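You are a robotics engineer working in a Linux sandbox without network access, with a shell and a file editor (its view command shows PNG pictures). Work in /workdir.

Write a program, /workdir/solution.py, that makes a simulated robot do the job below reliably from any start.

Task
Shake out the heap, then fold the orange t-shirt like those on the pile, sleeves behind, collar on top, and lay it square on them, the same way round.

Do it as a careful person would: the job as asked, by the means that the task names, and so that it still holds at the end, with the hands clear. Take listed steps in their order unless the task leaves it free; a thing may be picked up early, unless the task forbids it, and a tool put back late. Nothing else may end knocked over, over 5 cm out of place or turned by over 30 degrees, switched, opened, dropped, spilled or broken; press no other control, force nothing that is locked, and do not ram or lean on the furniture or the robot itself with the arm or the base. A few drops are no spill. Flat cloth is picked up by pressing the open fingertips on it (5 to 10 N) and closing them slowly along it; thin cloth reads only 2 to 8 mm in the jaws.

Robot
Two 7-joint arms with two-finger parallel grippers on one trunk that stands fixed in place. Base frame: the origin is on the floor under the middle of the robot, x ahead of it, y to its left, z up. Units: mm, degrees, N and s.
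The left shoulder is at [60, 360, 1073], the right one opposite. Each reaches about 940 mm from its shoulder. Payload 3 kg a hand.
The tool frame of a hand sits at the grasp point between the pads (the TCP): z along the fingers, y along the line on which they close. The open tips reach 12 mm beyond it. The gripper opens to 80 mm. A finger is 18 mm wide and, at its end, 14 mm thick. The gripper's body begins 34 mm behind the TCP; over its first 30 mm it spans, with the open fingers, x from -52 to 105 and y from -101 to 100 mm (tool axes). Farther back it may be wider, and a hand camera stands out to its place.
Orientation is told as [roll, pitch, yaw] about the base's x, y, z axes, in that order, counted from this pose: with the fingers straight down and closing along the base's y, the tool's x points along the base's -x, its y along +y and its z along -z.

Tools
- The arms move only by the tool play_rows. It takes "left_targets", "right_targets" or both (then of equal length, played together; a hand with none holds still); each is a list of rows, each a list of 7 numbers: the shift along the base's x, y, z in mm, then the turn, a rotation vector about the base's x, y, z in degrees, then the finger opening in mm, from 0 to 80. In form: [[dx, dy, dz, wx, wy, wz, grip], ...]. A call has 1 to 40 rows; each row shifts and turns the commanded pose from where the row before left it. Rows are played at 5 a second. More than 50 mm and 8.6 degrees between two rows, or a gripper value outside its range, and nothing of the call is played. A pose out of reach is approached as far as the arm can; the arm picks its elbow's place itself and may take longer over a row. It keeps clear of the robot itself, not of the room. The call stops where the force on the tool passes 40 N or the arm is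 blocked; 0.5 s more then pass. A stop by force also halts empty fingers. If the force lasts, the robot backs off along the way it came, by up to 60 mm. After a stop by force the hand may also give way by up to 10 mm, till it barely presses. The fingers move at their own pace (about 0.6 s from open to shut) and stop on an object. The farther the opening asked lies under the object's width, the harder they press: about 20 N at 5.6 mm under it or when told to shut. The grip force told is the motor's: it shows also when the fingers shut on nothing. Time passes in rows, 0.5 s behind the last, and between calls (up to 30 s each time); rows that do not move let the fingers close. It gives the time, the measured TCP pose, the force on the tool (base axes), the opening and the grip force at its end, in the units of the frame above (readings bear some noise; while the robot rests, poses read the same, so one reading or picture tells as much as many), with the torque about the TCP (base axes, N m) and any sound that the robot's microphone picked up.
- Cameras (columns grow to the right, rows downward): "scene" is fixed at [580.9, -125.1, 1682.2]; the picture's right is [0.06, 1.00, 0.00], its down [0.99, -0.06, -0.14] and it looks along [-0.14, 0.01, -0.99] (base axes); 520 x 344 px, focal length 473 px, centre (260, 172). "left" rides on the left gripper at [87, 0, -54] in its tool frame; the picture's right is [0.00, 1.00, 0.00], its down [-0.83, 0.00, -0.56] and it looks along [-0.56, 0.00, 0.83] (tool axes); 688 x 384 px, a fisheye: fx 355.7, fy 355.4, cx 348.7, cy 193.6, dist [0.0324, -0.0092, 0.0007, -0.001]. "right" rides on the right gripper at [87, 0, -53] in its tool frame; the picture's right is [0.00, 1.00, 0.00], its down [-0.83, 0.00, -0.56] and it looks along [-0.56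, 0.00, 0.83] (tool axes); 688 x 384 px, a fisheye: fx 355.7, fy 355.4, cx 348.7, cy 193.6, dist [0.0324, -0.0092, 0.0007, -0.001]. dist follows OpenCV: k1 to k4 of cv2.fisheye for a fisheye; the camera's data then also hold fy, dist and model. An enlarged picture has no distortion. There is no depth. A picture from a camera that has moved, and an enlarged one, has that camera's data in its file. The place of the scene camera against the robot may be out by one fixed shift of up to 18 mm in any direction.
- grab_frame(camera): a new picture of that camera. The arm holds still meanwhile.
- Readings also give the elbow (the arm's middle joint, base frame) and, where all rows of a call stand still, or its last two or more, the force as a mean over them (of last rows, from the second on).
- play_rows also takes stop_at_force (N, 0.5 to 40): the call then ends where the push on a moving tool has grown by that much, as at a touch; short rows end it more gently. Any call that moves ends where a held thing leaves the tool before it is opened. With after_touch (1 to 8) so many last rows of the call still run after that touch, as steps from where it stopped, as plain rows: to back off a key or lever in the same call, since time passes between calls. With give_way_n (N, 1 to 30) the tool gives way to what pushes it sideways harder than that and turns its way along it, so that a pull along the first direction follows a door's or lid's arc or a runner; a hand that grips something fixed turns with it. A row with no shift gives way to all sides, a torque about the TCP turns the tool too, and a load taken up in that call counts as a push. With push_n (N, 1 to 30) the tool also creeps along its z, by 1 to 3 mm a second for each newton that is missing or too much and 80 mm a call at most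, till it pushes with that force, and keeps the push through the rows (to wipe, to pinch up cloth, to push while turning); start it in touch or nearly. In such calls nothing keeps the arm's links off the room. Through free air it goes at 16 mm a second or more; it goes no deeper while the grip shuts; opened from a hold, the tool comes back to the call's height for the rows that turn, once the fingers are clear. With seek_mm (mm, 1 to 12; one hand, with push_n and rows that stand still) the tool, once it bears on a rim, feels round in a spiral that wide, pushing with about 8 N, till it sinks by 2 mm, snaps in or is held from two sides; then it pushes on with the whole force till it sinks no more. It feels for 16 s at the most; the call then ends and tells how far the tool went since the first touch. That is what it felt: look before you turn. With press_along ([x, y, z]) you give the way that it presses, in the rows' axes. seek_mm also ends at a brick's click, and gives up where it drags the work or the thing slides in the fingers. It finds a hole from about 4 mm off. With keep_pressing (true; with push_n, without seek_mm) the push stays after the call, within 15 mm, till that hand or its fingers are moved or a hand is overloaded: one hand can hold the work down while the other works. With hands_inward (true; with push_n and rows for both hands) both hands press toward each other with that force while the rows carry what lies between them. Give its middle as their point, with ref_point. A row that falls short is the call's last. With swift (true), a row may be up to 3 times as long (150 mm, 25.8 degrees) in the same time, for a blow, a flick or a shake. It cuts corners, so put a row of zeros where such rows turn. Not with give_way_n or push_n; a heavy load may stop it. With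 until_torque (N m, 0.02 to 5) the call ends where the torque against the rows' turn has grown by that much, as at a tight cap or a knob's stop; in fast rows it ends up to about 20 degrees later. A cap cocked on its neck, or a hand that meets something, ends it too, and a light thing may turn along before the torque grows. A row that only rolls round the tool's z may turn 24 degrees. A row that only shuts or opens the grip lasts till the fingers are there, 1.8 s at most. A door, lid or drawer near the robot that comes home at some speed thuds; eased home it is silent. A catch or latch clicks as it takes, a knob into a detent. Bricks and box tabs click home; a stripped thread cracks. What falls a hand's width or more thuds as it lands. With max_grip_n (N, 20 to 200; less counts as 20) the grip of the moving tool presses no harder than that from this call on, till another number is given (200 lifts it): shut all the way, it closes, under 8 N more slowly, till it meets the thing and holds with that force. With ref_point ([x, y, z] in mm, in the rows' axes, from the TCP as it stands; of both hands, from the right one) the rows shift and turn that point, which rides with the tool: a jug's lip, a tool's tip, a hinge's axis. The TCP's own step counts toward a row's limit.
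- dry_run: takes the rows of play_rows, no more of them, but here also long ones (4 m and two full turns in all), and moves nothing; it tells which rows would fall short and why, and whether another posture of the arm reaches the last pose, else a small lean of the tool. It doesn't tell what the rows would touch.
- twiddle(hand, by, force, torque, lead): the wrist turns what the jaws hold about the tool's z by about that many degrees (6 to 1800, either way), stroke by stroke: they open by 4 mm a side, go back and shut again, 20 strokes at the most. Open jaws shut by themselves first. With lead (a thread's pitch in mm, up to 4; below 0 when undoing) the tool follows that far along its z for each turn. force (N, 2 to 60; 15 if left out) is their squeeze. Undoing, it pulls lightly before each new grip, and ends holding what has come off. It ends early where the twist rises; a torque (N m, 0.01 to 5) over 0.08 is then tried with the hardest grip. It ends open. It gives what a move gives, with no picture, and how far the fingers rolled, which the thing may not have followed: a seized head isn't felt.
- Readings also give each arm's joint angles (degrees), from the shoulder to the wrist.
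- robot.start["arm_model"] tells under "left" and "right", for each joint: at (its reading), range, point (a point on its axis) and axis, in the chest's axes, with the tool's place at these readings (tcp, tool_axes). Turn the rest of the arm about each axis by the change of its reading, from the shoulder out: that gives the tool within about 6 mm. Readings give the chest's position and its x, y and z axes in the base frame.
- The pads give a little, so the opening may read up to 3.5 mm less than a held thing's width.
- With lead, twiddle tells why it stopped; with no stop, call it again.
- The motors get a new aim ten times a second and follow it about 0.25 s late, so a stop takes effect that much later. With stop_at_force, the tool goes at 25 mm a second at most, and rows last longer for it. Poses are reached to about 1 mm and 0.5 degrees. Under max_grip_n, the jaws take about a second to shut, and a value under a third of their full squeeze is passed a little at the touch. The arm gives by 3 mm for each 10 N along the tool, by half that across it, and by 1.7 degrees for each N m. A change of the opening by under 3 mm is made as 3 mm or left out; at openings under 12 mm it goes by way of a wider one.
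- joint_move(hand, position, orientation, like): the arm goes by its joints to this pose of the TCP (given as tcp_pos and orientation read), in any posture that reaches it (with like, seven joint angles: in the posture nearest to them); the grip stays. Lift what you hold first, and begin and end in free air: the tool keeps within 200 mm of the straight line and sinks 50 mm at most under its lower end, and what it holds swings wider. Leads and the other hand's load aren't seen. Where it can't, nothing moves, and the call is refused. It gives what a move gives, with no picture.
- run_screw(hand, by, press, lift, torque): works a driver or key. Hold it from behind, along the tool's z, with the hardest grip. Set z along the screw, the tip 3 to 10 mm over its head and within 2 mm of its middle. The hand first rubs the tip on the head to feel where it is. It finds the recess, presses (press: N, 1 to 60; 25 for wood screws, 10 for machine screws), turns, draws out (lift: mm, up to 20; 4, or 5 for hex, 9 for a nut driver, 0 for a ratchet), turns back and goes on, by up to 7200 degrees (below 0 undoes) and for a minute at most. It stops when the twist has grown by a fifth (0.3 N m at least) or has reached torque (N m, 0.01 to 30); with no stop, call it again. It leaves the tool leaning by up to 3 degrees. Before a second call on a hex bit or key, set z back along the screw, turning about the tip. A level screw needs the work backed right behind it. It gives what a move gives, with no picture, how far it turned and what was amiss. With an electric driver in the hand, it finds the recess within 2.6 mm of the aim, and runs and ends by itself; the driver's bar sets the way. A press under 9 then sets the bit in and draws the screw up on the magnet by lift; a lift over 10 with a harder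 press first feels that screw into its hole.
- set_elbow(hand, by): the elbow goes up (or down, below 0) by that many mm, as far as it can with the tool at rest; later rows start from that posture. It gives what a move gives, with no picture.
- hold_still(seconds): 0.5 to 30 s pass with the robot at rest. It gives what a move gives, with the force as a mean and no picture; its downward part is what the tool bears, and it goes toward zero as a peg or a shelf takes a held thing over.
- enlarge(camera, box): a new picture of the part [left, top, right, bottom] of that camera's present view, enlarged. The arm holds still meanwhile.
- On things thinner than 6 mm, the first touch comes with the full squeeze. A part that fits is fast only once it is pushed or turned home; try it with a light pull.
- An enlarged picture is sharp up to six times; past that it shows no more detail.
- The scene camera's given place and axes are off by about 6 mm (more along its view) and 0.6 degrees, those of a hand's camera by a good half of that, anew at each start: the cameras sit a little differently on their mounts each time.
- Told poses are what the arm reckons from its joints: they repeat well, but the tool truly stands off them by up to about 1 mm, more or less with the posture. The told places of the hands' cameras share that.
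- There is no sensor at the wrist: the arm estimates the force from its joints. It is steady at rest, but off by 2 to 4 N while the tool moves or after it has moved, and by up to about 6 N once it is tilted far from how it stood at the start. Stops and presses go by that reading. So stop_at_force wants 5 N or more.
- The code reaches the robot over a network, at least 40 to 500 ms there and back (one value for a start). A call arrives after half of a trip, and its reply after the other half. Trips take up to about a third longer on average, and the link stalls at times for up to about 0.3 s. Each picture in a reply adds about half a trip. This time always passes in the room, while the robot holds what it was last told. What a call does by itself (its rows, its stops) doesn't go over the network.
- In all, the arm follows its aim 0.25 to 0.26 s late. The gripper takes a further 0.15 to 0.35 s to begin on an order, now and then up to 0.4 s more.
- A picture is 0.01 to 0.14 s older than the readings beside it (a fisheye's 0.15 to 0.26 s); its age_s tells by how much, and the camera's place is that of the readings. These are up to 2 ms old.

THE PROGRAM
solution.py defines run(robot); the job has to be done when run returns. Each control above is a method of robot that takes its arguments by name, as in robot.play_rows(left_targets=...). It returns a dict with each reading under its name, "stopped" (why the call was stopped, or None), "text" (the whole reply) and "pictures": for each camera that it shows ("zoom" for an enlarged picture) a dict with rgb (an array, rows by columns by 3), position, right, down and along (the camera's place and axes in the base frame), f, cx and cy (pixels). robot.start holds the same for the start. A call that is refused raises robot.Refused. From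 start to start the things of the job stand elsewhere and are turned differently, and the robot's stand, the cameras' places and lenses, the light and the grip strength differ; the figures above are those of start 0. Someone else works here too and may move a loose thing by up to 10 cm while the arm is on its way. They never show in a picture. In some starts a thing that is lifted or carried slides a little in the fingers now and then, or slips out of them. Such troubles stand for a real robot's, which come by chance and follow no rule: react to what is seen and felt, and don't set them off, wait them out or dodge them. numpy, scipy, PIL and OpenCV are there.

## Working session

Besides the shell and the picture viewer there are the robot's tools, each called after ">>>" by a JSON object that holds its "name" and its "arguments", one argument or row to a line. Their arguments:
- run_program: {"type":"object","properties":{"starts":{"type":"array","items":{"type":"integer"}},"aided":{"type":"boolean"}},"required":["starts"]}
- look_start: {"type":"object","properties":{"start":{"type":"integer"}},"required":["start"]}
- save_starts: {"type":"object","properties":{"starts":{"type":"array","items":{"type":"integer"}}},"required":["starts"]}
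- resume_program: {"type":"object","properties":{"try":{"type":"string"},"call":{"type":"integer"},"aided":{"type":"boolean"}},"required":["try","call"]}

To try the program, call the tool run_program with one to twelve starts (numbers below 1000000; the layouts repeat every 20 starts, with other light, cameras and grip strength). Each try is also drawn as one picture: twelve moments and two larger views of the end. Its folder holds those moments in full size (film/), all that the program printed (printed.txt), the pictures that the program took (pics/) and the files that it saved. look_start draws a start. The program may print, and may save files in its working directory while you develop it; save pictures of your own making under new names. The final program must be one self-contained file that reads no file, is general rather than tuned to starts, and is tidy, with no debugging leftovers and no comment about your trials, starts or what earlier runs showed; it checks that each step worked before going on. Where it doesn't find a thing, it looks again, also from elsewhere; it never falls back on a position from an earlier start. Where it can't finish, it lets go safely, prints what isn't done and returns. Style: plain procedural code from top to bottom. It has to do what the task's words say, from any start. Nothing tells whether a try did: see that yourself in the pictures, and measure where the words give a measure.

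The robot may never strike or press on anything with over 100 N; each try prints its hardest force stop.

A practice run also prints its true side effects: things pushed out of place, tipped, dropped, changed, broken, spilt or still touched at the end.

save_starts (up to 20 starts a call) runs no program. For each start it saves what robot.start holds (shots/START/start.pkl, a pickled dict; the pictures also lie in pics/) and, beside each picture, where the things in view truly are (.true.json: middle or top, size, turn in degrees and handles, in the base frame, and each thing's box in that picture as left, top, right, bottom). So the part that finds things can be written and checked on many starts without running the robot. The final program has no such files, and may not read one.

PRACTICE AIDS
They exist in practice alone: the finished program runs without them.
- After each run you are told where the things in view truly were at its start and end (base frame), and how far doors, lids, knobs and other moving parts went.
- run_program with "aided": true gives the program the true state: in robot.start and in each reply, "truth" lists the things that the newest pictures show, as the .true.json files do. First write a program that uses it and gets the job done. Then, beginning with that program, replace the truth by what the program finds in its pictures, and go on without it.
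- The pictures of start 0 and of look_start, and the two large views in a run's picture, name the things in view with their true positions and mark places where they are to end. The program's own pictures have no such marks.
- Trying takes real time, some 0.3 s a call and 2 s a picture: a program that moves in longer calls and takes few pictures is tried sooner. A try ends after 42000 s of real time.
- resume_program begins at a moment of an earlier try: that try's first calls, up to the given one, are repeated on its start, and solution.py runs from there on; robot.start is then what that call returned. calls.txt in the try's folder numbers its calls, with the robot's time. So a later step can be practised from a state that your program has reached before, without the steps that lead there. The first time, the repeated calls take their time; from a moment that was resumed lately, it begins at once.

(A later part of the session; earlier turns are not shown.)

>>> {"name": "run_program", "arguments": {
  "starts": [0,10,6,18,8,13,17,3,2,1,4,9],
  "aided": true
}}

```text
start 0: the program ran to its end; ended at 155 s after 71 calls; force stops 0; side effects: none; picture: runs/013_start0/film.png
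truly, at the start (base frame, mm): small t-shirt middle [612.0, -149.0, 772.0], its own corners (two of the hem, then the upper outer ends) [[691.0, -145.0, 741.0], [619.0, -154.0, 741.0], [563.0, -51.0, 741.0], [667.0, -226.0, 741.0]], the middle of its top edge [528.0, -127.0, 745.0], 20% lying open; folded t-shirt middle [594.0, 464.0, 771.0], turned -66.0 degrees; folded t-shirt middle [606.0, 460.0, 750.0], turned -69.0 degrees
truly, at the end (base frame, mm): small t-shirt middle [593.0, 423.0, 795.0], its own corners (two of the hem, then the upper outer ends) [[685.0, 544.0, 782.0], [659.0, 382.0, 752.0], [660.0, 396.0, 788.0], [688.0, 451.0, 800.0]], the middle of its top edge [700.0, 395.0, 788.0], 27% lying open; folded t-shirt middle [594.0, 464.0, 771.0], turned -66.0 degrees; folded t-shirt middle [606.0, 460.0, 750.0], turned -69.0 degrees
done 0

start 10: the program ran to its end; ended at 178 s after 83 calls; force stops 0; side effects: none; picture: runs/013_start10/film.png
truly, at the start (base frame, mm): small t-shirt middle [615.0, -127.0, 775.0], its own corners (two of the hem, then the upper outer ends) [[622.0, -83.0, 741.0], [642.0, -133.0, 742.0], [624.0, -243.0, 741.0], [557.0, -87.0, 741.0]], the middle of its top edge [614.0, -156.0, 796.0], 18% lying open; folded t-shirt middle [621.0, 396.0, 771.0], turned -69.0 degrees; folded t-shirt middle [634.0, 394.0, 750.0], turned -72.0 degrees
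truly, at the end (base frame, mm): small t-shirt middle [525.0, -138.0, 764.0], its own corners (two of the hem, then the upper outer ends) [[396.0, -122.0, 737.0], [490.0, -239.0, 762.0], [527.0, -14.0, 743.0], [506.0, -158.0, 745.0]], the middle of its top edge [463.0, -95.0, 743.0], 24% lying open; folded t-shirt middle [621.0, 396.0, 771.0], turned -69.0 degrees; folded t-shirt middle [634.0, 394.0, 750.0], turned -72.0 degrees
gave up 10 side out of time

start 6: the program ran to its end; ended at 184 s after 82 calls; force stops 0; side effects: none; picture: runs/013_start6/film.png
truly, at the start (base frame, mm): small t-shirt middle [615.0, -127.0, 775.0], its own corners (two of the hem, then the upper outer ends) [[622.0, -83.0, 741.0], [642.0, -133.0, 742.0], [624.0, -243.0, 741.0], [557.0, -87.0, 741.0]], the middle of its top edge [614.0, -157.0, 796.0], 18% lying open; folded t-shirt middle [630.0, 390.0, 771.0], turned -65.0 degrees; folded t-shirt middle [642.0, 386.0, 750.0], turned -67.0 degrees
truly, at the end (base frame, mm): small t-shirt middle [506.0, -49.0, 748.0], its own corners (two of the hem, then the upper outer ends) [[467.0, -233.0, 760.0], [655.0, -90.0, 752.0], [457.0, 217.0, 754.0], [624.0, -204.0, 742.0]], the middle of its top edge [594.0, 57.0, 742.0], 46% lying open; folded t-shirt middle [630.0, 390.0, 771.0], turned -65.0 degrees; folded t-shirt middle [642.0, 386.0, 750.0], turned -67.0 degrees
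gave up 6 spread out of time

start 18: the program ran to its end; ended at 157 s after 62 calls; force stops 0; side effects: none; picture: runs/013_start18/film.png
truly, at the start (base frame, mm): small t-shirt middle [615.0, -127.0, 775.0], its own corners (two of the hem, then the upper outer ends) [[622.0, -83.0, 741.0], [642.0, -133.0, 742.0], [624.0, -243.0, 741.0], [557.0, -87.0, 741.0]], the middle of its top edge [614.0, -156.0, 796.0], 18% lying open; folded t-shirt middle [624.0, 391.0, 771.0], turned -79.0 degrees; folded t-shirt middle [637.0, 392.0, 750.0], turned -81.0 degrees
truly, at the end (base frame, mm): small t-shirt middle [542.0, -34.0, 745.0], its own corners (two of the hem, then the upper outer ends) [[763.0, 105.0, 743.0], [725.0, -208.0, 747.0], [446.0, -260.0, 754.0], [450.0, 207.0, 759.0]], the middle of its top edge [536.0, -30.0, 746.0], 74% lying open; folded t-shirt middle [624.0, 391.0, 771.0], turned -79.0 degrees; folded t-shirt middle [637.0, 392.0, 750.0], turned -81.0 degrees
gave up 18 spread out of time

start 8: the program ran to its end; ended at 212 s after 90 calls; force stops 0; side effects: none; picture: runs/013_start8/film.png
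truly, at the start (base frame, mm): small t-shirt middle [615.0, -127.0, 775.0], its own corners (two of the hem, then the upper outer ends) [[622.0, -83.0, 741.0], [642.0, -133.0, 742.0], [624.0, -243.0, 741.0], [557.0, -87.0, 741.0]], the middle of its top edge [614.0, -156.0, 796.0], 18% lying open; folded t-shirt middle [625.0, 437.0, 771.0], turned -63.0 degrees; folded t-shirt middle [637.0, 431.0, 750.0], turned -65.0 degrees
truly, at the end (base frame, mm): small t-shirt middle [741.0, -53.0, 746.0], its own corners (two of the hem, then the upper outer ends) [[875.0, 153.0, 742.0], [596.0, 143.0, 742.0], [526.0, -205.0, 750.0], [797.0, -129.0, 742.0]], the middle of its top edge [787.0, -236.0, 742.0], 76% lying open; folded t-shirt middle [625.0, 437.0, 771.0], turned -63.0 degrees; folded t-shirt middle [637.0, 431.0, 750.0], turned -65.0 degrees
gave up 8 side out of time

start 13: the program ran to its end; ended at 217 s after 103 calls; force stops 1, the hardest at 40 N; side effects: none; picture: runs/013_start13/film.png
truly, at the start (base frame, mm): small t-shirt middle [618.0, -131.0, 772.0], its own corners (two of the hem, then the upper outer ends) [[539.0, -135.0, 741.0], [611.0, -126.0, 741.0], [667.0, -229.0, 741.0], [563.0, -54.0, 741.0]], the middle of its top edge [702.0, -153.0, 745.0], 21% lying open; folded t-shirt middle [647.0, 392.0, 771.0], turned -81.0 degrees; folded t-shirt middle [660.0, 392.0, 750.0], turned -83.0 degrees
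truly, at the end (base frame, mm): small t-shirt middle [731.0, 206.0, 775.0], its own corners (two of the hem, then the upper outer ends) [[708.0, 331.0, 783.0], [685.0, 137.0, 743.0], [711.0, 179.0, 741.0], [740.0, 259.0, 780.0]], the middle of its top edge [735.0, 250.0, 752.0], 20% lying open; folded t-shirt middle [639.0, 335.0, 771.0], turned -83.0 degrees; folded t-shirt middle [655.0, 343.0, 750.0], turned -83.0 degrees
gave up 13 half a hand did not get where it was to go

start 17: the program ran to its end; ended at 189 s after 95 calls; force stops 0; side effects: kid pile was pushed out of place; picture: runs/013_start17/film.png
truly, at the start (base frame, mm): small t-shirt middle [615.0, -127.0, 775.0], its own corners (two of the hem, then the upper outer ends) [[622.0, -83.0, 741.0], [642.0, -133.0, 742.0], [624.0, -243.0, 741.0], [557.0, -87.0, 741.0]], the middle of its top edge [614.0, -157.0, 796.0], 18% lying open; folded t-shirt middle [604.0, 434.0, 771.0], turned -64.0 degrees
truly, at the end (base frame, mm): small t-shirt middle [610.0, -75.0, 748.0], its own corners (two of the hem, then the upper outer ends) [[456.0, -248.0, 742.0], [521.0, -285.0, 742.0], [573.0, 58.0, 745.0], [698.0, 3.0, 745.0]], the middle of its top edge [733.0, 82.0, 742.0], 47% lying open; folded t-shirt middle [555.0, 271.0, 771.0], turned -64.0 degrees; folded t-shirt middle [568.0, 274.0, 750.0], turned -64.0 degrees
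gave up 17 half a hand did not get where it was to go

start 3: the program ran to its end; ended at 135 s after 77 calls; force stops 0; side effects: none; picture: runs/013_start3/film.png
truly, at the start (base frame, mm): small t-shirt middle [612.0, -149.0, 772.0], its own corners (two of the hem, then the upper outer ends) [[691.0, -145.0, 741.0], [619.0, -154.0, 741.0], [563.0, -51.0, 741.0], [667.0, -226.0, 741.0]], the middle of its top edge [528.0, -127.0, 745.0], 20% lying open
truly, at the end (base frame, mm): small t-shirt middle [719.0, -84.0, 745.0], its own corners (two of the hem, then the upper outer ends) [[867.0, 153.0, 750.0], [561.0, 125.0, 743.0], [505.0, -209.0, 747.0], [772.0, -185.0, 741.0]], the middle of its top edge [752.0, -276.0, 742.0], 84% lying open; folded t-shirt middle [632.0, 390.0, 771.0], turned -58.0 degrees; folded t-shirt middle [644.0, 386.0, 750.0], turned -60.0 degrees
gave up 3 sides the right hand holds no cloth

start 2: the program ran to its end; ended at 186 s after 84 calls; force stops 1, the hardest at 40 N; side effects: none; picture: runs/013_start2/film.png
truly, at the start (base frame, mm): small t-shirt middle [612.0, -149.0, 772.0], its own corners (two of the hem, then the upper outer ends) [[691.0, -145.0, 741.0], [619.0, -154.0, 741.0], [563.0, -51.0, 741.0], [667.0, -226.0, 741.0]], the middle of its top edge [528.0, -127.0, 745.0], 20% lying open
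truly, at the end (base frame, mm): small t-shirt middle [620.0, 401.0, 795.0], its own corners (two of the hem, then the upper outer ends) [[718.0, 438.0, 783.0], [673.0, 336.0, 783.0], [691.0, 378.0, 794.0], [680.0, 343.0, 797.0]], the middle of its top edge [727.0, 426.0, 790.0], 30% lying open; folded t-shirt middle [629.0, 400.0, 771.0], turned -92.0 degrees; folded t-shirt middle [643.0, 395.0, 750.0], turned -93.0 degrees
gave up 2 back a move was stopped: stopped in row 7 (left hand): the force on the tool passed i

start 1: the program ran to its end; ended at 174 s after 76 calls; force stops 1, the hardest at 40 N; side effects: none; picture: runs/013_start1/film.png
truly, at the start (base frame, mm): small t-shirt middle [615.0, -153.0, 775.0], its own corners (two of the hem, then the upper outer ends) [[608.0, -197.0, 741.0], [588.0, -147.0, 742.0], [606.0, -37.0, 741.0], [673.0, -193.0, 741.0]], the middle of its top edge [616.0, -124.0, 797.0], 18% lying open; folded t-shirt middle [597.0, 464.0, 771.0], turned -119.0 degrees; folded t-shirt middle [601.0, 456.0, 750.0], turned -121.0 degrees
truly, at the end (base frame, mm): small t-shirt middle [673.0, -97.0, 751.0], its own corners (two of the hem, then the upper outer ends) [[537.0, -279.0, 744.0], [580.0, -298.0, 741.0], [712.0, 22.0, 745.0], [774.0, -63.0, 741.0]], the middle of its top edge [748.0, 78.0, 755.0], 44% lying open; folded t-shirt middle [560.0, 430.0, 771.0], turned -122.0 degrees; folded t-shirt middle [571.0, 426.0, 750.0], turned -122.0 degrees
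gave up 1 half a hand did not get where it was to go

start 4: the program ran to its end; ended at 251 s after 116 calls; force stops 0; side effects: kid pile was pushed out of place; picture: runs/013_start4/film.png
truly, at the start (base frame, mm): small t-shirt middle [615.0, -127.0, 775.0], its own corners (two of the hem, then the upper outer ends) [[622.0, -83.0, 741.0], [642.0, -133.0, 742.0], [624.0, -243.0, 741.0], [557.0, -87.0, 741.0]], the middle of its top edge [614.0, -157.0, 796.0], 18% lying open
truly, at the end (base frame, mm): small t-shirt middle [604.0, -115.0, 748.0], its own corners (two of the hem, then the upper outer ends) [[494.0, 91.0, 742.0], [475.0, 56.0, 742.0], [715.0, -199.0, 745.0], [579.0, -256.0, 742.0]], the middle of its top edge [713.0, -277.0, 742.0], 48% lying open; folded t-shirt middle [570.0, 407.0, 771.0], turned -111.0 degrees; folded t-shirt middle [583.0, 403.0, 750.0], turned -112.0 degrees
gave up 4 half a hand did not get where it was to go

start 9: the program ran to its end; ended at 186 s after 82 calls; force stops 0; side effects: none; picture: runs/013_start9/film.png
truly, at the start (base frame, mm): small t-shirt middle [615.0, -153.0, 775.0], its own corners (two of the hem, then the upper outer ends) [[608.0, -197.0, 741.0], [588.0, -147.0, 742.0], [605.0, -38.0, 741.0], [673.0, -193.0, 741.0]], the middle of its top edge [616.0, -124.0, 797.0], 18% lying open; folded t-shirt middle [593.0, 415.0, 771.0], turned -99.0 degrees; folded t-shirt middle [602.0, 400.0, 750.0], turned -101.0 degrees
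truly, at the end (base frame, mm): small t-shirt middle [736.0, -63.0, 745.0], its own corners (two of the hem, then the upper outer ends) [[850.0, 161.0, 747.0], [630.0, 155.0, 742.0], [519.0, -168.0, 745.0], [737.0, -161.0, 751.0]], the middle of its top edge [761.0, -262.0, 742.0], 78% lying open; folded t-shirt middle [593.0, 415.0, 771.0], turned -99.0 degrees; folded t-shirt middle [602.0, 400.0, 750.0], turned -101.0 degrees
gave up 9 side out of time
```

```bash
cd /workdir; cat dev/sl.py; cat dev/vw.py; sed -n 350,522p solution.py
```

```text
"""short log: python3 dev/sl.py run [starts...]"""
import sys,re,glob
run=sys.argv[1]
ks=sys.argv[2:] or sorted((d.split('start')[1] for d in glob.glob(f'/workdir/runs/{run}_start*')),key=int)
for k in ks:
    out=[]
    for l in open(f'/workdir/runs/{run}_start{k}/log.txt'):
        m=re.match(r'\s*(\d+)\s+([\d.]+) (.*)',l)
        if not m: continue
        t=m.group(3)
        if t.startswith('   '):
            miss=[float(x) for x in re.findall(r'miss (\d+)',t)]
            if 'STOP' in t: out.append(t.strip()[:110])
            elif 'glide' in t and max(miss)>8: out.append('MISS %s %s'%(t.split()[0][:40],miss))
            continue
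        if t.startswith(('pic ','STAGE','ends','hem ','span','END','origin')): continue
        out.append(('%d:'%float(m.group(2)) if not t.startswith('PINCH') else '')+t.replace('PINCH ','P ').replace('across','ac').replace('heap ','').replace('.0,',',')[:130])
    print('==',k,' | '.join(out))
"""Viewing helpers: from vw import *"""
import sys,glob,pickle,re,os
sys.path.insert(0,'/workdir/dev')
from mont import mont
class Setback(Exception): pass
exec(open('/workdir/dev/a_head.py').read()); exec(open('/workdir/dev/b_see.py').read())
def show(p,mask,lie=None,txt='',pts=(),z=744,box=(20,290,60,400)):
    im=plan_view(p,z)[0].astype(np.uint8)[...,::-1].copy()
    if mask is not None: cv2.drawContours(im,cv2.findContours(mask.astype(np.uint8),cv2.RETR_LIST,cv2.CHAIN_APPROX_NONE)[0],-1,(0,255,0),1)
    if lie is not None:
        n=heading(lie[3])
        for pc in (cut(OUTLINE,n,lie[4]),cut(OUTLINE,-n,-lie[4])):
            if len(pc)>2: cv2.polylines(im,[np.int32(((on_table(lie,pc)-CORNER)/CELL)[:,::-1]*16)],True,(255,0,0),1,cv2.LINE_AA,shift=4)
    for k,q in enumerate(pts): cv2.circle(im,tuple(np.int32((np.array(q[:2])-CORNER)/CELL)[::-1].tolist()),2,(255,255,255) if k<2 else (0,0,0),-1)
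    im=im[box[0]:box[1],box[2]:box[3]][::-1,::-1].copy(); cv2.putText(im,txt,(3,14),0,0.45,(0,0,0),1)
    return im
def load(f): return pickle.load(open(f,'rb'))
def tile(f,box=(20,290,60,400),outline=False):
    p,T=load(f)[:2]; txt=re.sub(r'.*runs/\d+_start','',f)[:-4]
    if re.search('_(left|right|scene|zoom).pkl',f):
        im=p['rgb'][...,::-1].copy(); cv2.putText(im,txt,(3,20),0,0.7,(255,255,255),2); return im
    try: m=orange_patch(p,746)[0] if outline else None
    except Exception: m=None
    return show(p,m,None,txt,pts=T.get('small',{}).get('own_corners',[]) or [],z=746,box=box)
if __name__=='__main__':
    if os.path.exists('/tmp/m.png'): os.remove('/tmp/m.png')
    files=[f for a in sys.argv[3:] for f in sorted(glob.glob('/workdir/runs/'+a+'*.pkl'))]
    box=tuple(map(int,os.environ.get('BOX','20,290,60,400').split(',')))
    mont([tile(f,box) for f in files],'/tmp/m.png',int(sys.argv[1]),int(sys.argv[2]))
    glide(down)
    mode, t0 = DEV['close'], DEV['clock']
    openings = np.r_[np.linspace(gap, 0, int(gap / (8.7 if mode == 0 else 5.5)) + 1), 0, 0]
    rows = {name: [[*(inward * (mode > 0) * (-1) ** k), 0, 0, 0, 0, g] for k, g in enumerate(openings)] for name, (tip, inward) in grasps.items()}
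    try:
        if mode == 2:
            play({name: [[0, 0, 0, 0, 0, 0, gap]] * 2 for name in grasps}, push_n=force)
            play(rows)
        else:
            play(rows, push_n=force)
    except Setback:
        play({name: [[0] * 7] * 2 for name in grasps})
    play({name: [[0, 0, 8, 0, 0, 0, 0], [0, 0, 10, 0, 0, 0, 0]] for name in grasps})
    log('PINCH', DEV['tag'], inset, gap, force, *[(name[0], hands[name]['gap']) for name in grasps], '%.1fs' % (DEV['clock'] - t0))
    peek('pinch', list(grasps))


def pinch(grasps, swing=0.0, yaws=None, meanwhile={}, inset=22.0, gap=44.0):
    """Picks up cloth. A grasp is (tip, inward): a point of the outline and the way into the cloth from it."""
    if len(grasps) == 2 and not yaws and np.linalg.norm(grasps['left'][0] - grasps['right'][0]) < 280:
        raise Setback('there is no room for both hands')
    yaws = yaws or {name: -SIDE[name] * 50 - swing / 2 for name in grasps}
    pinch_once(grasps, inset, gap, yaws, 7, meanwhile)
    for deeper, force in ((4, 9), (12, 11)):
        missed = {name: grasps[name] for name in grasps if hands[name]['gap'] < 0.8}
        gap = min(gap + 20, 80.0)
        if missed:
            play({name: [[0, 0, 5, 0, 0, 0, gap]] * 3 for name in missed})
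            pinch_once(missed, inset + deeper, gap, yaws, force)
    check_hold(grasps)


def check_hold(names):
    for name in names:
        if hands[name]['gap'] < 0.8:
            raise Setback('the %s hand holds no cloth' % name)


def let_go(names, gap=40.0, sweep=(0.0, 0.0)):
    """Opens the hands and lifts them off; with a sweep, they tip the pinched ridge over that way as they go."""
    steps = ((0, 0), (0, 0), (12, 6), (34, 12), (45, 37), (45, 127)) if any(sweep) else ((0, 0), (0, 10), (0, 35), (0, 125))
    glide(*[{name: (within_arm(name, hands[name]['pose'] + (*(out * vec(*sweep)), up, 0, 0, 0)), gap) for name in names} for out, up in steps])


def shake(names, stroke=(35, 0, -60), times=2):
    there_and_back = [[*stroke, 0, 0, 0, 0], [*-vec(*stroke), 0, 0, 0, 0]]
    play({name: there_and_back * times + [[0] * 7] * 3 for name in names}, swift=True)
    check_hold(names)

# ---------------------------------------------------------------- shaking out

WIDTH = 182.0
HEM_CORNER, SHOULDER, SLEEVE_TIP, PRINT = vec(160, 0), vec(128, 392), vec(253, 314), vec(0, 272)
RIDGE = 18.0


def tip_toward(mask, score, radius=45):
    """The point of the mask that scores highest, the more pointed the better, and the way into the cloth from it."""
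    points = places(mask)
    crowded = cv2.GaussianBlur(mask.astype(np.float32), (0, 0), 24 / CELL)[mask]
    tip = points[np.argmax(score(points) - 150 * crowded)]
    return tip, unit(points[np.linalg.norm(points - tip, axis=1) < radius].mean(0) - tip)


def trail_out():
    """Lifts the shirt by the right hand, shakes it and draws it out on the table, lowest point first."""
    start, end = vec(470, 190), vec(770, -425)
    glide({'right': at('right', spot_of('right'), 250)}, {'right': at('right', start, 570, yaw=0.0)})
    shake(['right'], *DEV['whip'])
    glide({'right': at('right', end, 45), 'left': viewpoint('left')})
    check_hold(['right'])


def chord_swing(direction=90):
    return wrap(direction - bearing(spot_of('left') - spot_of('right')))


def shake_out():
    """Takes the shirt by two opposite ends, shakes it and lays it down."""
    mask = look(12)
    middle = places(mask).mean(0)
    tip, inward = tip_toward(mask, lambda points: 0.3 * np.linalg.norm(points - middle, axis=1))
    for enough in (445, 425, 400, 380):
        pinch({'right': (tip, inward)}, meanwhile={'left': parked('left')})
        trail_out()
        tip, inward = tip_toward(outline_from('left', 8), lambda points: np.linalg.norm(points - spot_of('right'), axis=1))
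        length = np.linalg.norm(tip - spot_of('right'))
        log('rope', length)
        if length > enough:
            break
        let_go(['right'])
    else:
        raise Setback('the shirt does not hang out to its full length')
    pinch({'left': (tip, inward)}, swing=-25)
    span = np.linalg.norm(spot_of('left') - spot_of('right')) + 10
    yaws = {name: yaw_of(name) + chord_swing() for name in hands}

    def pair(x, height, slack=0.0):
        return {name: at(name, (x, SIDE[name] * (span - slack) / 2 - 20), height, yaw=yaws[name]) for name in hands}

    glide({name: at(name, spot_of(name), 150) for name in hands}, pair(700, 420))
    shake(hands)
    glide(pair(850, 370), pair(850, 330), pair(470, 30), pair(440, 10, 8))
    check_hold(hands)
    let_go(hands)


def lies_free(lie, point):
    """Whether no distant part of the shirt lies on or under this point of it."""
    normal = heading(lie[3])
    beyond = point @ normal - lie[4]
    twin = point - 2 * beyond * normal
    return abs(beyond) < 45 or cv2.pointPolygonTest(OUTLINE.astype(np.float32), tuple(map(float, twin)), True) < -15


def front_is_up(mask, lie):
    """Whether the part of the shirt that is not folded over lies front up, going by the print."""
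    inner = cv2.erode(mask.astype(np.uint8), np.ones((9, 9), np.uint8)) > 0
    near = np.linalg.norm(places(inner & rig['pale']) - on_table(lie, PRINT), axis=1) < 75
    log('print cells', near.sum())
    return (near.sum() > 6) != (PRINT @ heading(lie[3]) > lie[4])


def end_of(mask, middle, outward, within=400):
    offsets = places(mask) - middle
    ahead = (offsets @ outward)[np.abs(offsets @ across(outward)) < 4]
    return middle + outward * ahead[ahead < within].max(initial=0)


def side_grasps(mask, lie, side):
    """Grasps for the hem's corner and the shoulder on one side, set on the outline as it is seen."""
    expected = on_table(lie, HEM_CORNER * (side, 1))
    outward = unit(expected - on_table(lie, vec(120 * side, 40)))
    hem = tip_toward(mask, lambda points: (points - expected) @ outward - 0.4 * np.linalg.norm(points - expected, axis=1), 40)
    expected = on_table(lie, SHOULDER * (side, 1))
    outward = unit(expected - on_table(lie, SHOULDER * (side, 1) - (0, 20)))
    edge = end_of(mask, expected - 60 * outward, outward, 100)
    shoulder = edge if np.linalg.norm(edge - expected) < 35 or (edge - expected) @ outward < 0 else expected, -outward
    shoulder_hand = 'left' if shoulder[0][1] > hem[0][1] else 'right'
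    return {OTHER[shoulder_hand]: hem, shoulder_hand: shoulder}, shoulder_hand


def lay_flat(mask, lie, side):
    """Hangs the shirt from one side, shakes it and lays it down front up."""
    grasps, shoulder_hand = side_grasps(mask, lie, side)
    way = side * SIDE[shoulder_hand] * (1 if front_is_up(mask, lie) else -1)
    pinch(grasps, swing=wrap(90 - bearing(grasps['left'][0] - grasps['right'][0])), inset=23.0, gap=58.0)
    span = np.linalg.norm(spot_of('left') - spot_of('right'))
    swing, drop, half = chord_swing(), SHOULDER[0] + SLEEVE_TIP[0] - RIDGE, np.clip(span + DEV['taut'], 345, 390) / 2
    log('way', way, 'sense', SIDE[shoulder_hand], 'swing', swing, 'span', span)
    yaws = {name: yaw_of(name) + swing for name in hands}
    middle = (spot_of('left') + spot_of('right')) / 2

    def pair(x, height):
        return {name: at(name, (x, SIDE[name] * half - 35), height, yaw=yaws[name]) for name in hands}

    first, last = (375, 845) if way > 0 else (890, 440)
    glide({name: at(name, middle + SIDE[name] * span / 2 * heading(90 - swing / 2), 220, yaw=yaws[name] - swing / 2) for name in hands},
          pair(630 - way * 130, drop + 70))
    shake(hands)
    glide(pair(first, drop + 40), pair(last - way * 60, 45), pair(last, 14))
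    check_hold(hands)
    let_go(hands)


def fold_line(mask, lie, side):
    """Where one side's fold meets the shoulder and the hem, and how unsure that is: under 1 if that side lies flat."""
    whole, apart = match_part(mask, lie, side, (-70, 290, -40, 470))
    top, top_apart = match_part(mask, whole, side, (-70, 170, 350, 470))
    hem, hem_apart = match_part(mask, whole, side, (50, 200, -40, 130))
    ends = on_table(top, vec(DEV['line'] * side, DEV['v_top'])), on_table(hem, vec(DEV['line'] * side, 0))
    doubts = [apart / 11, top_apart / 2.8, hem_apart / 3.3, (DEV['v_top'] - np.linalg.norm(ends[0] - ends[1])) / 38, abs(top[2] - hem[2]) / 15]
    log('line', side, np.round(doubts, 2))
```

```bash
cd /workdir; python3 dev/sl.py 013 0 2 13 17 1 4 | cut -c1-260
```

```text
== 0 0:variant 0 [T,1,80,105,93,14,1] | P 22.0 44.0 7 [r,5.0] 4.3s | 23:rope 467 | P 22.0 44.0 7 [l,4.5] 4.2s | 47:lie [515,-70.5,225,315,-82.1] 0.049 [-1] | 47:print cells 680 | P side 23.0 58.0 7 [l,4.9] [r,3.8] 4.7s | 59:way 1.0 sense -1.0 swing -43.1 span 
== 2 0:variant 2 [S,1,80,105,88,0,0] | P 22.0 44.0 7 [r,4.4] 10.0s | 29:rope 456 | P 22.0 44.0 7 [l,3.8] 4.1s | 57:lie [512,-68.1,225,315,-81.0] 0.053 [-1] | 57:print cells 689 | P side 23.0 58.0 7 [l,4.0] [r,3.6] 10.4s | 75:way 1.0 sense -1.0 swing -42.4 span
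== 13 0:variant 13 [H,1,64,105,88,14,1] | P 22.0 44.0 7 [r,5.5] 3.9s | 23:rope 418 | P 22.0 44.0 7 [r,1.8] 3.8s | 47:rope 454 | P 22.0 44.0 7 [l,7.0] 4.0s | 70:lie [464,28.2,323,218,-142] 0.102 [] | P 22.0 44.0 7 [r,2.6] 5.2s | 95:rope 472 | P 22.0 44.0 7 [l,1
== 17 0:variant 17 [S,1,80,98,93,14,1] | P 22.0 44.0 7 [r,3.9] 3.8s | 22:rope 436 | P 22.0 44.0 7 [r,3.1] 3.8s | 46:rope 482 | P 22.0 44.0 7 [l,4.5] 3.8s | 70:lie [511,-4.3,309,228,-108] 0.052 [1] | 70:print cells 0 | P side 23.0 58.0 7 [r,4.2] [l,4.2] 4.2s | 
== 1 0:variant 1 [S,1,70,98,88,0,1] | P 22.0 44.0 7 [r,7.5] 9.7s | 28:rope 408 | P 22.0 44.0 7 [r,4.5] 4.1s | 53:rope 468 | P 22.0 44.0 7 [l,3.2] 6.4s | 78:lie [526,-4,310,229,-100] 0.080 [1] | 78:print cells 0 | STOP pinch_once<pinch<lay_flat a move was stopp
== 4 0:variant 4 [S,2,80,92,88,14,1] | P 22.0 44.0 7 [r,3.2] 6.6s | 26:rope 397 | P 22.0 44.0 7 [r,5.1] 7.0s | 54:rope 400 | P 22.0 44.0 7 [r,3.5] 5.4s | 79:rope 442 | P 22.0 44.0 7 [l,1.8] 7.6s | 107:lie [526,-61.3,222,318,-84.0] 0.088 [-1] | 107:print cells 
```

```bash
cd /workdir; python3 dev/sl.py 013 0 2 13 17 1 4
```

```text
== 0 0:variant 0 [T,1,80,105,93,14,1] | P 22.0 44.0 7 [r,5.0] 4.3s | 23:rope 467 | P 22.0 44.0 7 [l,4.5] 4.2s | 47:lie [515,-70.5,225,315,-82.1] 0.049 [-1] | 47:print cells 680 | P side 23.0 58.0 7 [l,4.9] [r,3.8] 4.7s | 59:way 1.0 sense -1.0 swing -43.1 span 356 | 76:lie [735,-118,186,175,149] 0.049 [1,-1] | 76:print cells 810 | 76:line 1 [0.430,0.560,0.260,-0.130,0.540] | 76:line -1 [0.930,1.5,0.880,-0.650,1.1] | P sides 24.0 80 7 [r,4.5] [l,4.3] 5.7s | 107:strip [606,-98.1] -59.0 428 183 fill 0.928 | 107:pile [592,464] 24.9 truth [[594,464],24,[606,460,750],21.0] | 107:drawn 48 0 0 [592,464] 24.9 truth [[594,464],24,[606,460,750],21.0] | P half 20.0 44.0 7 [l,2.7] [r,7.0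] 4.8s | 150:packet -20.0 -25.3 -22.3 215 213 fill 0.784 truth [[594,464],24,[606,460,750],21.0] | 150:result centre=[593,423,795] corners=[[659,312,754],[691,542,790],[482,505,798],[523,355,800]] top_z=833
== 2 0:variant 2 [S,1,80,105,88,0,0] | P 22.0 44.0 7 [r,4.4] 10.0s | 29:rope 456 | P 22.0 44.0 7 [l,3.8] 4.1s | 57:lie [512,-68.1,225,315,-81.0] 0.053 [-1] | 57:print cells 689 | P side 23.0 58.0 7 [l,4.0] [r,3.6] 10.4s | 75:way 1.0 sense -1.0 swing -42.4 span 349 | 92:lie [732,-122,185,175,153] 0.048 [1,-1] | 92:print cells 799 | 92:line 1 [0.470,0.610,0.100,-0.180,0.660] | 92:line -1 [1,2.5,0.880,-0.210,0.360] | P sides 24.0 80 7 [r,3.8] [l,2.7] 5.3s | 120:strip [591,-107] -60.8 430 176 fill 0.893 | 120:pile [648,445] -1.2 truth [[650,445],-2,[660,435,750],-5.0] | 133:drawn 0 0 135 [606,323] -3.7 truth [[607,323],-4,[622,319,750],-4.0] | P half 20.0 44.0 7 [l,4.2] [r,3.4] 4.6s | 169:packet -7.3 -4.3 3.7 219 209 fill 0.898 truth [[607,323],-4,[622,319,750],-4.0] | 169:result centre=[598,324,796] corners=[[665,209,775],[700,426,783],[504,413,804],[504,245,787]] top_z=820 | STOP glide<push_pile a move was stopped: stopped in row 7 (left hand): the force on the tool passed its limit 
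== 13 0:variant 13 [H,1,64,105,88,14,1] | P 22.0 44.0 7 [r,5.5] 3.9s | 23:rope 418 | P 22.0 44.0 7 [r,1.8] 3.8s | 47:rope 454 | P 22.0 44.0 7 [l,7.0] 4.0s | 70:lie [464,28.2,323,218,-142] 0.102 [] | P 22.0 44.0 7 [r,2.6] 5.2s | 95:rope 472 | P 22.0 44.0 7 [l,1.8] 3.8s | 119:lie [550,-6.8,310,229,-104] 0.075 [1] | 119:print cells 719 | STOP pinch_once<pinch<lay_flat a move was stopped: stopped in row 9 (right hand): the force on the tool passed | P side 23.0 58.0 7 [r,3.7] [l,3.8] 10.9s | 137:way 1.0 sense 1.0 swing 50.7 span 334 | 151:lie [734,30.8,0.155,3.4,164] 0.053 [1,-1] | 151:print cells 773 | 151:line 1 [0.970,1.8,0.620,0.480,0.140] | 151:line -1 [0.540,0.830,0.200,-0.050,0.770] | P sides 24.0 64 7 [l,3.8] [r,3.8] 7.9s | 183:strip [613,-92.7] 60.7 429 182 fill 0.958 | 183:pile [645,387] 10.0 truth [[647,392],9,[660,392,750],7.0] | 195:drawn 20 0 55 [638,332] 7.3 truth [[639,335],7,[655,343,750],7.0] | P half 20.0 44.0 7 [l,2.2] [r,7.1] 4.2s | 215:TEXT clock: 215.5 | right hand out of reach, approached as far as the arm can: row 8 (row 8: joint 1 at its end (1 is at the shoul | MISS glide<fold_in_half [110.0, 114.0] | 217:TEXT clock: 217.4 | right hand out of reach, approached as far as the arm can: row 3 (row 3: joint 1 at its end (1 is at the shoul | MISS glide<let_go [90.0, 114.0]
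== 17 0:variant 17 [S,1,80,98,93,14,1] | P 22.0 44.0 7 [r,3.9] 3.8s | 22:rope 436 | P 22.0 44.0 7 [r,3.1] 3.8s | 46:rope 482 | P 22.0 44.0 7 [l,4.5] 3.8s | 70:lie [511,-4.3,309,228,-108] 0.052 [1] | 70:print cells 0 | P side 23.0 58.0 7 [r,4.2] [l,4.2] 4.2s | 80:way -1.0 sense 1.0 swing 47.3 span 331 | 96:lie [530,44.3,-5.1,182,101] 0.115 [1,-1] | 96:print cells 764 | 96:line 1 [0.970,0.630,0.290,0.350,1.2] | 96:line -1 [1.3,1.3,2.6,0.320,1.5] | 96:line 1 [0.970,0.630,0.290,0.350,1.2] | 96:line -1 [1.3,1.3,2.6,0.320,1.5] | 96:print cells 764 | P side 23.0 58.0 7 [r,0.0] [l,3.1] 4.2s | P side 27.0 78.0 9 [r,3.9] 5.0s | 114:way 1.0 sense 1.0 swing 8.5 span 346 | 130:lie [732,26.7,358,1.9,141] 0.040 [1,-1] | 130:print cells 810 | 130:line 1 [0.980,2.2,0.670,-0.120,0.640] | 130:line -1 [0.390,0.650,0.220,-0.210,0.540] | P sides 24.0 80 7 [l,5.0] [r,4.5] 5.0s | 157:strip [595,-88.0] 60.9 429 177 fill 0.901 | 157:pile [602,436] 26.0 truth [[604,434],26,[616,429,750],24.0] | 177:drawn 0 60 130 [554,273] 26.6 truth [[555,271],26,[568,274,750],26.0] | 187:TEXT clock: 187.0 | left hand out of reach, approached as far as the arm can: row 3 (row 3: the arm would meet the other arm; shor | MISS glide<pinch_once<pinch [46.0, 1.0] | 189:TEXT clock: 189.3 | left hand out of reach, approached as far as the arm can: row 5 (row 5: the arm would meet the other arm; shor | MISS glide<let_go [39.0, 1.0]
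== 1 0:variant 1 [S,1,70,98,88,0,1] | P 22.0 44.0 7 [r,7.5] 9.7s | 28:rope 408 | P 22.0 44.0 7 [r,4.5] 4.1s | 53:rope 468 | P 22.0 44.0 7 [l,3.2] 6.4s | 78:lie [526,-4,310,229,-100] 0.080 [1] | 78:print cells 0 | STOP pinch_once<pinch<lay_flat a move was stopped: stopped in row 5 (right hand): the force on the tool passed | P side 23.0 58.0 7 [r,6.9] [l,3.4] 11.5s | 97:way -1.0 sense 1.0 swing 47.8 span 333 | 114:lie [529,27.5,359,178,126] 0.046 [1,-1] | 114:print cells 734 | 114:line 1 [0.400,0.620,0.220,0.080,0.410] | 114:line -1 [1.1,1.3,0.620,-0.460,1.7] | P sides 24.0 70 7 [l,2.2] [r,3.4] 5.4s | 143:strip [656,-116] 58.6 414 161 fill 0.921 | 143:pile [597,461] -28.7 truth [[597,464],-29,[601,456,750],-31.0] | 156:drawn 0 0 50 [560,429] -31.0 truth [[560,430],-32,[571,426,750],-32.0] | 165:TEXT clock: 165.3 | left hand out of reach, approached as far as the arm can: row 3 (row 3: the arm would meet the other arm; shor | MISS glide<pinch_once<pinch [36.0, 1.0]
== 4 0:variant 4 [S,2,80,92,88,14,1] | P 22.0 44.0 7 [r,3.2] 6.6s | 26:rope 397 | P 22.0 44.0 7 [r,5.1] 7.0s | 54:rope 400 | P 22.0 44.0 7 [r,3.5] 5.4s | 79:rope 442 | P 22.0 44.0 7 [l,1.8] 7.6s | 107:lie [526,-61.3,222,318,-84.0] 0.088 [-1] | 107:print cells 628 | P side 23.0 58.0 7 [l,2.4] [r,0.0] 5.7s | P side 27.0 78.0 9 [r,0.0] 9.1s | P side 35.0 80.0 11 [r,6.4] 12.6s | 147:way 1.0 sense -1.0 swing -43.0 span 334 | 168:lie [740,-130,188,172,158] 0.042 [1,-1] | 168:print cells 809 | 168:line 1 [0.400,0.570,0.970,0.050,0.810] | 168:line -1 [1,1.4,0.450,-0.600,1.5] | P sides 24.0 80 7 [r,0.0] [l,4.0] 7.3s | P sides 28.0 80.0 9 [r,0.0] 6.5s | P sides 36.0 80.0 11 [r,4.2] 6.6s | 217:strip [588,-105] -61.9 429 172 fill 0.925 | 217:pile [628,479] -18.4 truth [[624,480],-19,[630,471,750],-21.0] | 231:drawn 0 0 95 [573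,407] -21.0 truth [[570,407],-21,[583,403,750],-22.0] | 243:TEXT clock: 243.0 | left hand out of reach, approached as far as the arm can: row 1 (row 1: the arm would meet the other arm; shor | MISS glide<pinch_once<pinch [89.0, 66.0]
```

```bash
cd /workdir; python3 dev/sl.py 013 10 6 18 8 3 9
```

```text
== 10 0:variant 10 [T,2,64,105,93,0,1] | P 22.0 44.0 7 [r,6.1] 5.4s | 25:rope 428 | P 22.0 44.0 7 [r,2.3] 5.5s | 51:rope 462 | P 22.0 44.0 7 [l,2.9] 17.4s | 91:lie [503,4.7,316,225,-113] 0.057 [1] | 91:print cells 0 | P side 23.0 58.0 7 [r,0.0] [l,0.0] 6.4s | P side 27.0 78.0 9 [r,4.6] [l,3.5] 6.7s | 115:way -1.0 sense 1.0 swing 41.8 span 303 | 132:lie [618,-0.397,331,343,3.3] 0.187 [-1] | 132:print cells 228 | 132:line 1 [1.7,0.960,2.7,2.6,0.140] | 132:line -1 [1.8,1.4,2,0.800,2.7] | 132:print cells 228 | P side 23.0 58.0 7 [r,8.7] [l,0.0] 6.6s | P side 27.0 78.0 9 [l,0.0] 6.6s | P side 35.0 80.0 11 [l,1.7] 6.6s | 166:way -1.0 sense 1.0 swing 21.6 span 328 | STOP glide<lay_flat a move was stopped: stopped in row 7 (left hand): the held thing left the tool; the comman | 169:SETBACK a move was stopped: stopped in row 7 (left hand): the held thing left the tool; the commanded pose is now the measured one
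== 6 0:variant 6 [T,0,80,112,88,0,0] | P 22.0 44.0 7 [r,4.7] 5.2s | 22:rope 368 | P 22.0 44.0 7 [r,6.9] 9.3s | 50:rope 382 | P 22.0 44.0 7 [r,3.8] 4.6s | 74:rope 440 | P 22.0 44.0 7 [l,4.3] 9.7s | 103:lie [414,-8.6,266,13,358] 0.729 [1,-1] | P 22.0 44.0 7 [r,3.9] 5.3s | 128:rope 416 | P 22.0 44.0 7 [r,4.7] 5.0s | 153:rope 444 | P 22.0 44.0 7 [l,2.3] 4.3s | 177:lie [467,-64.2,282,17.9,434] 0.716 [1,-1]
== 18 0:variant 18 [T,1,70,105,88,14,0] | P 22.0 44.0 7 [r,6.5] 4.5s | 25:rope 400 | P 22.0 44.0 7 [r,2.0] 4.5s | 50:rope 440 | P 22.0 44.0 7 [l,3.1] 5.0s | 77:lie [368,1.7,54.9,-5.9,422] 0.584 [1,-1] | P 22.0 44.0 7 [r,5.8] 4.5s | 105:rope 460 | P 22.0 44.0 7 [l,4.4] 15.3s | 145:lie [482,-27.8,84.1,93.3,308] 0.052 []
== 8 0:variant 8 [H,2,80,105,88,0,1] | P 22.0 44.0 7 [r,6.2] 13.0s | 32:rope 418 | P 22.0 44.0 7 [r,3.6] 4.9s | 55:rope 443 | P 22.0 44.0 7 [l,2.5] 7.6s | 82:lie [482,-35.4,85.7,91.3,305] 0.051 [] | P 22.0 44.0 7 [r,5.0] 4.9s | 107:rope 459 | P 22.0 44.0 7 [l,3.6] 11.9s | 138:lie [504,-46.1,224,315,-116] 0.171 [-1] | 138:print cells 710 | P side 23.0 58.0 7 [l,4.2] [r,0.0] 18.0s | P side 27.0 78.0 9 [r,0.0] 16.6s | P side 35.0 80.0 11 [r,4.2] 10.5s | 194:way 1.0 sense -1.0 swing -44.2 span 301
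== 3 0:variant 3 [S,2,70,105,93,14,0] | P 22.0 44.0 7 [r,3.3] 4.8s | 23:rope 463 | P 22.0 44.0 7 [l,2.3] 6.8s | 47:lie [517,-62.1,226,312,-112] 0.056 [-1] | 47:print cells 681 | P side 23.0 58.0 7 [l,3.3] [r,0.0] 5.1s | P side 27.0 78.0 9 [r,0.0] 13.3s | P side 35.0 80.0 11 [r,5.0] 6.8s | 83:way 1.0 sense -1.0 swing -41.4 span 320 | 99:lie [740,-129,185,179,129] 0.066 [1,-1] | 99:print cells 769 | 99:line 1 [0.500,0.660,0.200,0.150,0.590] | 99:line -1 [0.940,1.6,0.730,-0.170,0.940] | P sides 24.0 70 7 [r,0.0] [l,0.0] 5.6s | P sides 28.0 80.0 9 [r,0.0] [l,0.0] 6.0s | P sides 36.0 80.0 11 [r,0.0] [l,0.0] 5.9s
== 9 0:variant 9 [S,0,64,105,93,14,0] | P 22.0 44.0 7 [r,5.0] 4.0s | 20:rope 464 | P 22.0 44.0 7 [l,3.5] 4.3s | 42:lie [478,-64.4,218,320,-111] 0.099 [-1] | 42:print cells 0 | P side 23.0 58.0 7 [l,4.2] [r,2.3] 9.6s | 57:way -1.0 sense -1.0 swing -35.6 span 339 | 74:lie [633,-74.6,202,190,54.5] 0.166 [1] | 74:print cells 0 | 74:print cells 0 | P side 23.0 58.0 7 [l,4.1] [r,0.0] 9.7s | P side 27.0 78.0 9 [r,2.8] 9.9s | 101:way 1.0 sense -1.0 swing -21.4 span 373 | 115:lie [820,-96.9,200,160,129] 0.071 [1] | 115:print cells 0 | 115:print cells 0 | P side 23.0 58.0 7 [l,3.1] [r,3.4] 14.3s | 135:way 1.0 sense -1.0 swing -20.0 span 345 | 151:lie [750,-98.1,186,176,130] 0.051 [1,-1] | 151:print cells 0 | 151:line 1 [0.410,0.790,0.320,0.330,0.080] | 151:line -1 [1.1,1.4,0.420,-0.230,1.4] | 151:print cells 0 | P side 23.0 58.0 7 [l,3.5] [r,3.7] 10.1s | 168:way 1.0 sense -1.0 swing -8.8 span 340
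```

View /workdir/runs/013_start2/film.png

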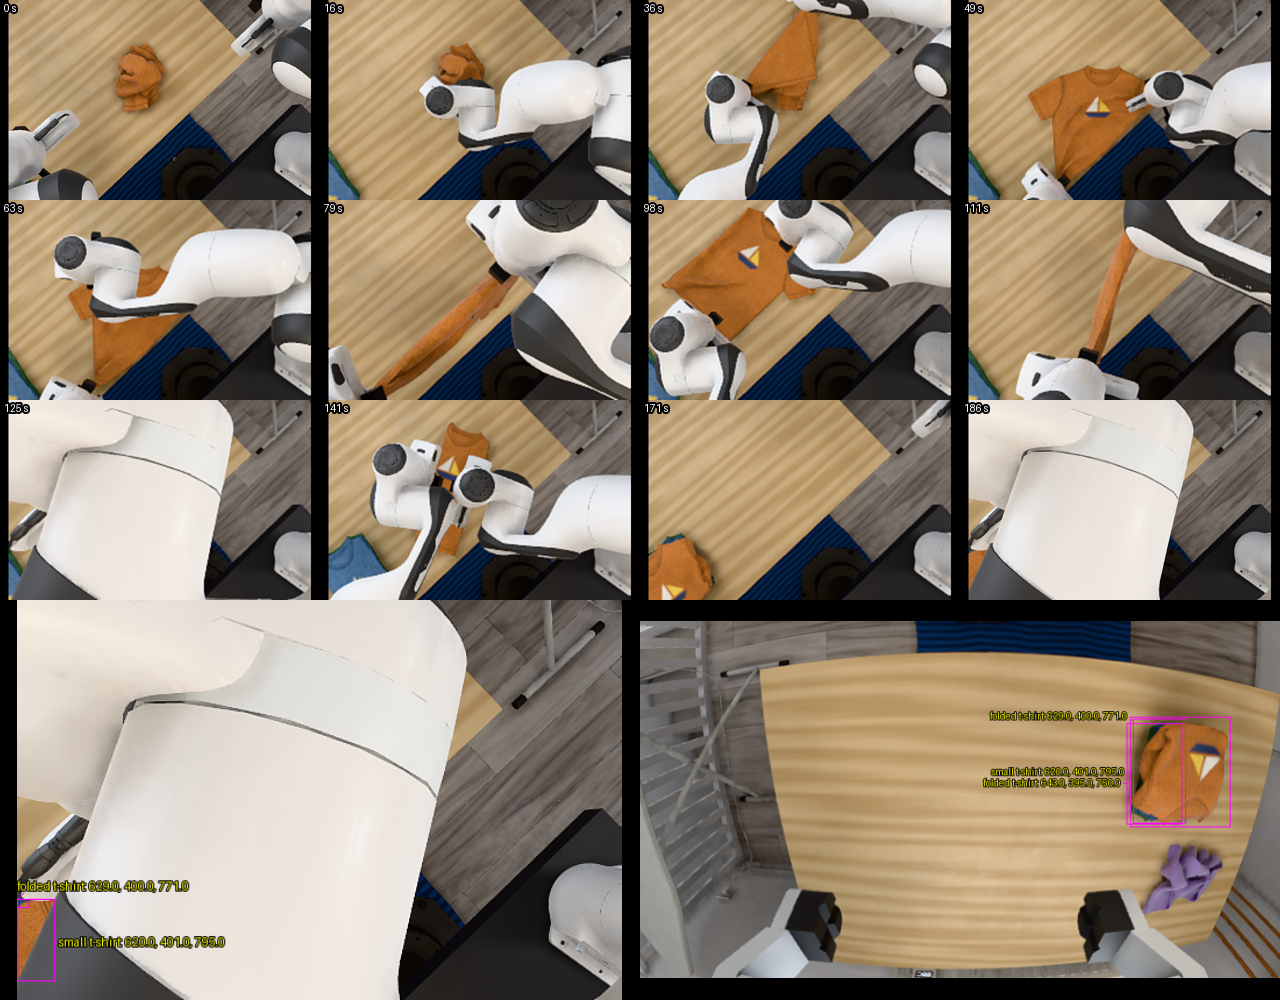

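```bash
cd /workdir; ls runs/013_start2/*.pkl runs/013_start0/*.pkl | xargs -n1 basename | tr '\n' ' '; echo; grep -n "STAGE\|push_pile\|fold_in_half" runs/013_start2/log.txt | cut -c1-260 | tail -32
```

```text
01_heap.pkl 02_pinch_right.pkl 03_heap.pkl 04_pinch_left.pkl 05_spread.pkl 06_pinch_left.pkl 07_pinch_right.pkl 08_spread.pkl 09_pinch_right.pkl 10_pinch_left.pkl 11_strip.pkl 12_pile.pkl 13_pinch_left.pkl 14_pinch_right.pkl 15_hang3_left.pkl 16_hang3_right.pkl 17_down3_left.pkl 18_placed.pkl 19_slant_left.pkl 01_heap.pkl 02_pinch_right.pkl 03_heap.pkl 04_pinch_left.pkl 05_spread.pkl 06_pinch_left.pkl 07_pinch_right.pkl 08_spread.pkl 09_pinch_right.pkl 10_pinch_left.pkl 11_strip.pkl 12_pile.pkl 13_push_left.pkl 14_pile.pkl 15_pinch_left.pkl 16_pinch_right.pkl 17_hang3_left.pkl 18_hang3_right.pkl 19_down3_left.pkl 20_placed.pkl 21_end.pkl 
2:   0   0.0 STAGE heap
25:1581  55.5 STAGE spread
29:1602  57.9 STAGE side
43:2261  89.0 STAGE spread
50:2282  92.7 STAGE sides
62:2852 117.3 STAGE strip
66:2869 120.2 STAGE pile
69:2878 124.7     glide<push_pile L [685,578,900] miss 0 gap 80.0 F [1,0,0] J [-38,33,21,101,-15,49,-101]
70:2886 126.6     glide<push_pile L [685,554,760] miss 1 gap 80.0 F [0,0,1] J [-32,47,16,100,-20,36,-96]
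71:2898 128.8     glide<push_pile L [635,422,761] miss 1 gap 80.0 F [-1,0,0] J [-24,38,16,118,-22,27,-82]
73:2904 130.8     glide<push_pile L [637,462,899] miss 1 gap 80.0 F [0,2,2] J [-34,21,24,119,-12,41,-93]
77:2917 133.2 STAGE half
78:2931 139.9     glide<fold_in_half L [742,-13.3,952] miss 2 gap 44.1 F [-1,0,1] J [6,58,40,56,-29,74,-112] R [448,-179,950] miss 1 gap 44.1 F [1,0,1] J [11,-12,14,154,6,31,-9]
81:3052 145.7     pinch_once<pinch<fold_in_half L [647,-68.7,758] miss 6 gap 6.3 F [0,-3,7] J [9,66,37,73,-34,55,-102] R [547,-124,757] miss 8 gap 5.5 F [1,0,7] J [18,33,6,131,-15,10,8]
82:3108 147.4     pinch_once<pinch<fold_in_half L [645,-68.0,773] miss 4 gap 4.2 F [1,-1,0] J [9,64,38,74,-34,56,-101] R [546,-124,772] miss 3 gap 3.4 F [2,1,0] J [17,30,7,132,-14,11,7]
86:3253 152.3     glide<fold_in_half L [599,-37.8,1060] miss 1 gap 4.2 F [1,-3,1] J [-1,25,43,94,-13,63,-50] R [592,-154,1061] miss 1 gap 3.1 F [2,2,-2] J [7,3,13,117,7,58,-70]
87:3325 155.3     glide<fold_in_half L [722,372,1048] miss 2 gap 4.2 F [-1,-2,1] J [-32,25,34,93,-7,66,-91] R [715,258,1047] miss 1 gap 3.1 F [1,0,1] J [36,55,12,55,-6,28,-44]
88:3355 156.8     fold_in_half L [722,374,1047] miss 2 gap 4.2 F [-2,-2,2] J [-32,25,34,93,-7,66,-91] R [715,258,1046] miss 1 gap 3.1 F [1,0,0] J [36,55,12,55,-6,28,-44]
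91:3490 161.9     glide<fold_in_half L [509,387,813] miss 1 gap 4.2 F [0,0,2] J [-39,18,31,146,-7,21,-96] R [502,270,813] miss 1 gap 3.1 F [1,1,0] J [46,56,11,73,-8,46,-29]
93:3565 165.3     glide<let_go<fold_in_half L [510,387,937] miss 1 gap 30.0 F [-1,1,0] J [-106,21,99,144,-21,42,-84] R [502,269,937] miss 1 gap 30.2 F [2,1,-1] J [46,46,12,73,-6,56,-29]
94:3568 166.8     glide<fold_in_half L [556,486,1010] miss 1 gap 30.0 F [-1,-1,1] J [-107,20,96,129,-23,55,-91] R [456,170,1010] miss 1 gap 30.2 F [2,2,-1] J [42,23,13,97,-6,60,-29]
95:3568 166.8 STAGE placed
100:3579 169.5 STAGE back
101:3590 175.1     glide<push_pile L [571,182,900] miss 1 gap 80.0 F [-2,2,1] J [-16,39,55,110,-64,92,-26]
102:3595 176.8     glide<push_pile L [570,205,760] miss 1 gap 80.0 F [-2,0,-1] J [-12,53,45,109,-76,84,-18]
103:3626 178.8    STOP glide<push_pile a move was stopped: stopped in row 7 (left hand): the force on the tool passed its limit at 40 N (the readings are from after the stop); the commanded pose is now the measured one [l,[601,294,762]]
116:3659 181.1 STAGE end
```

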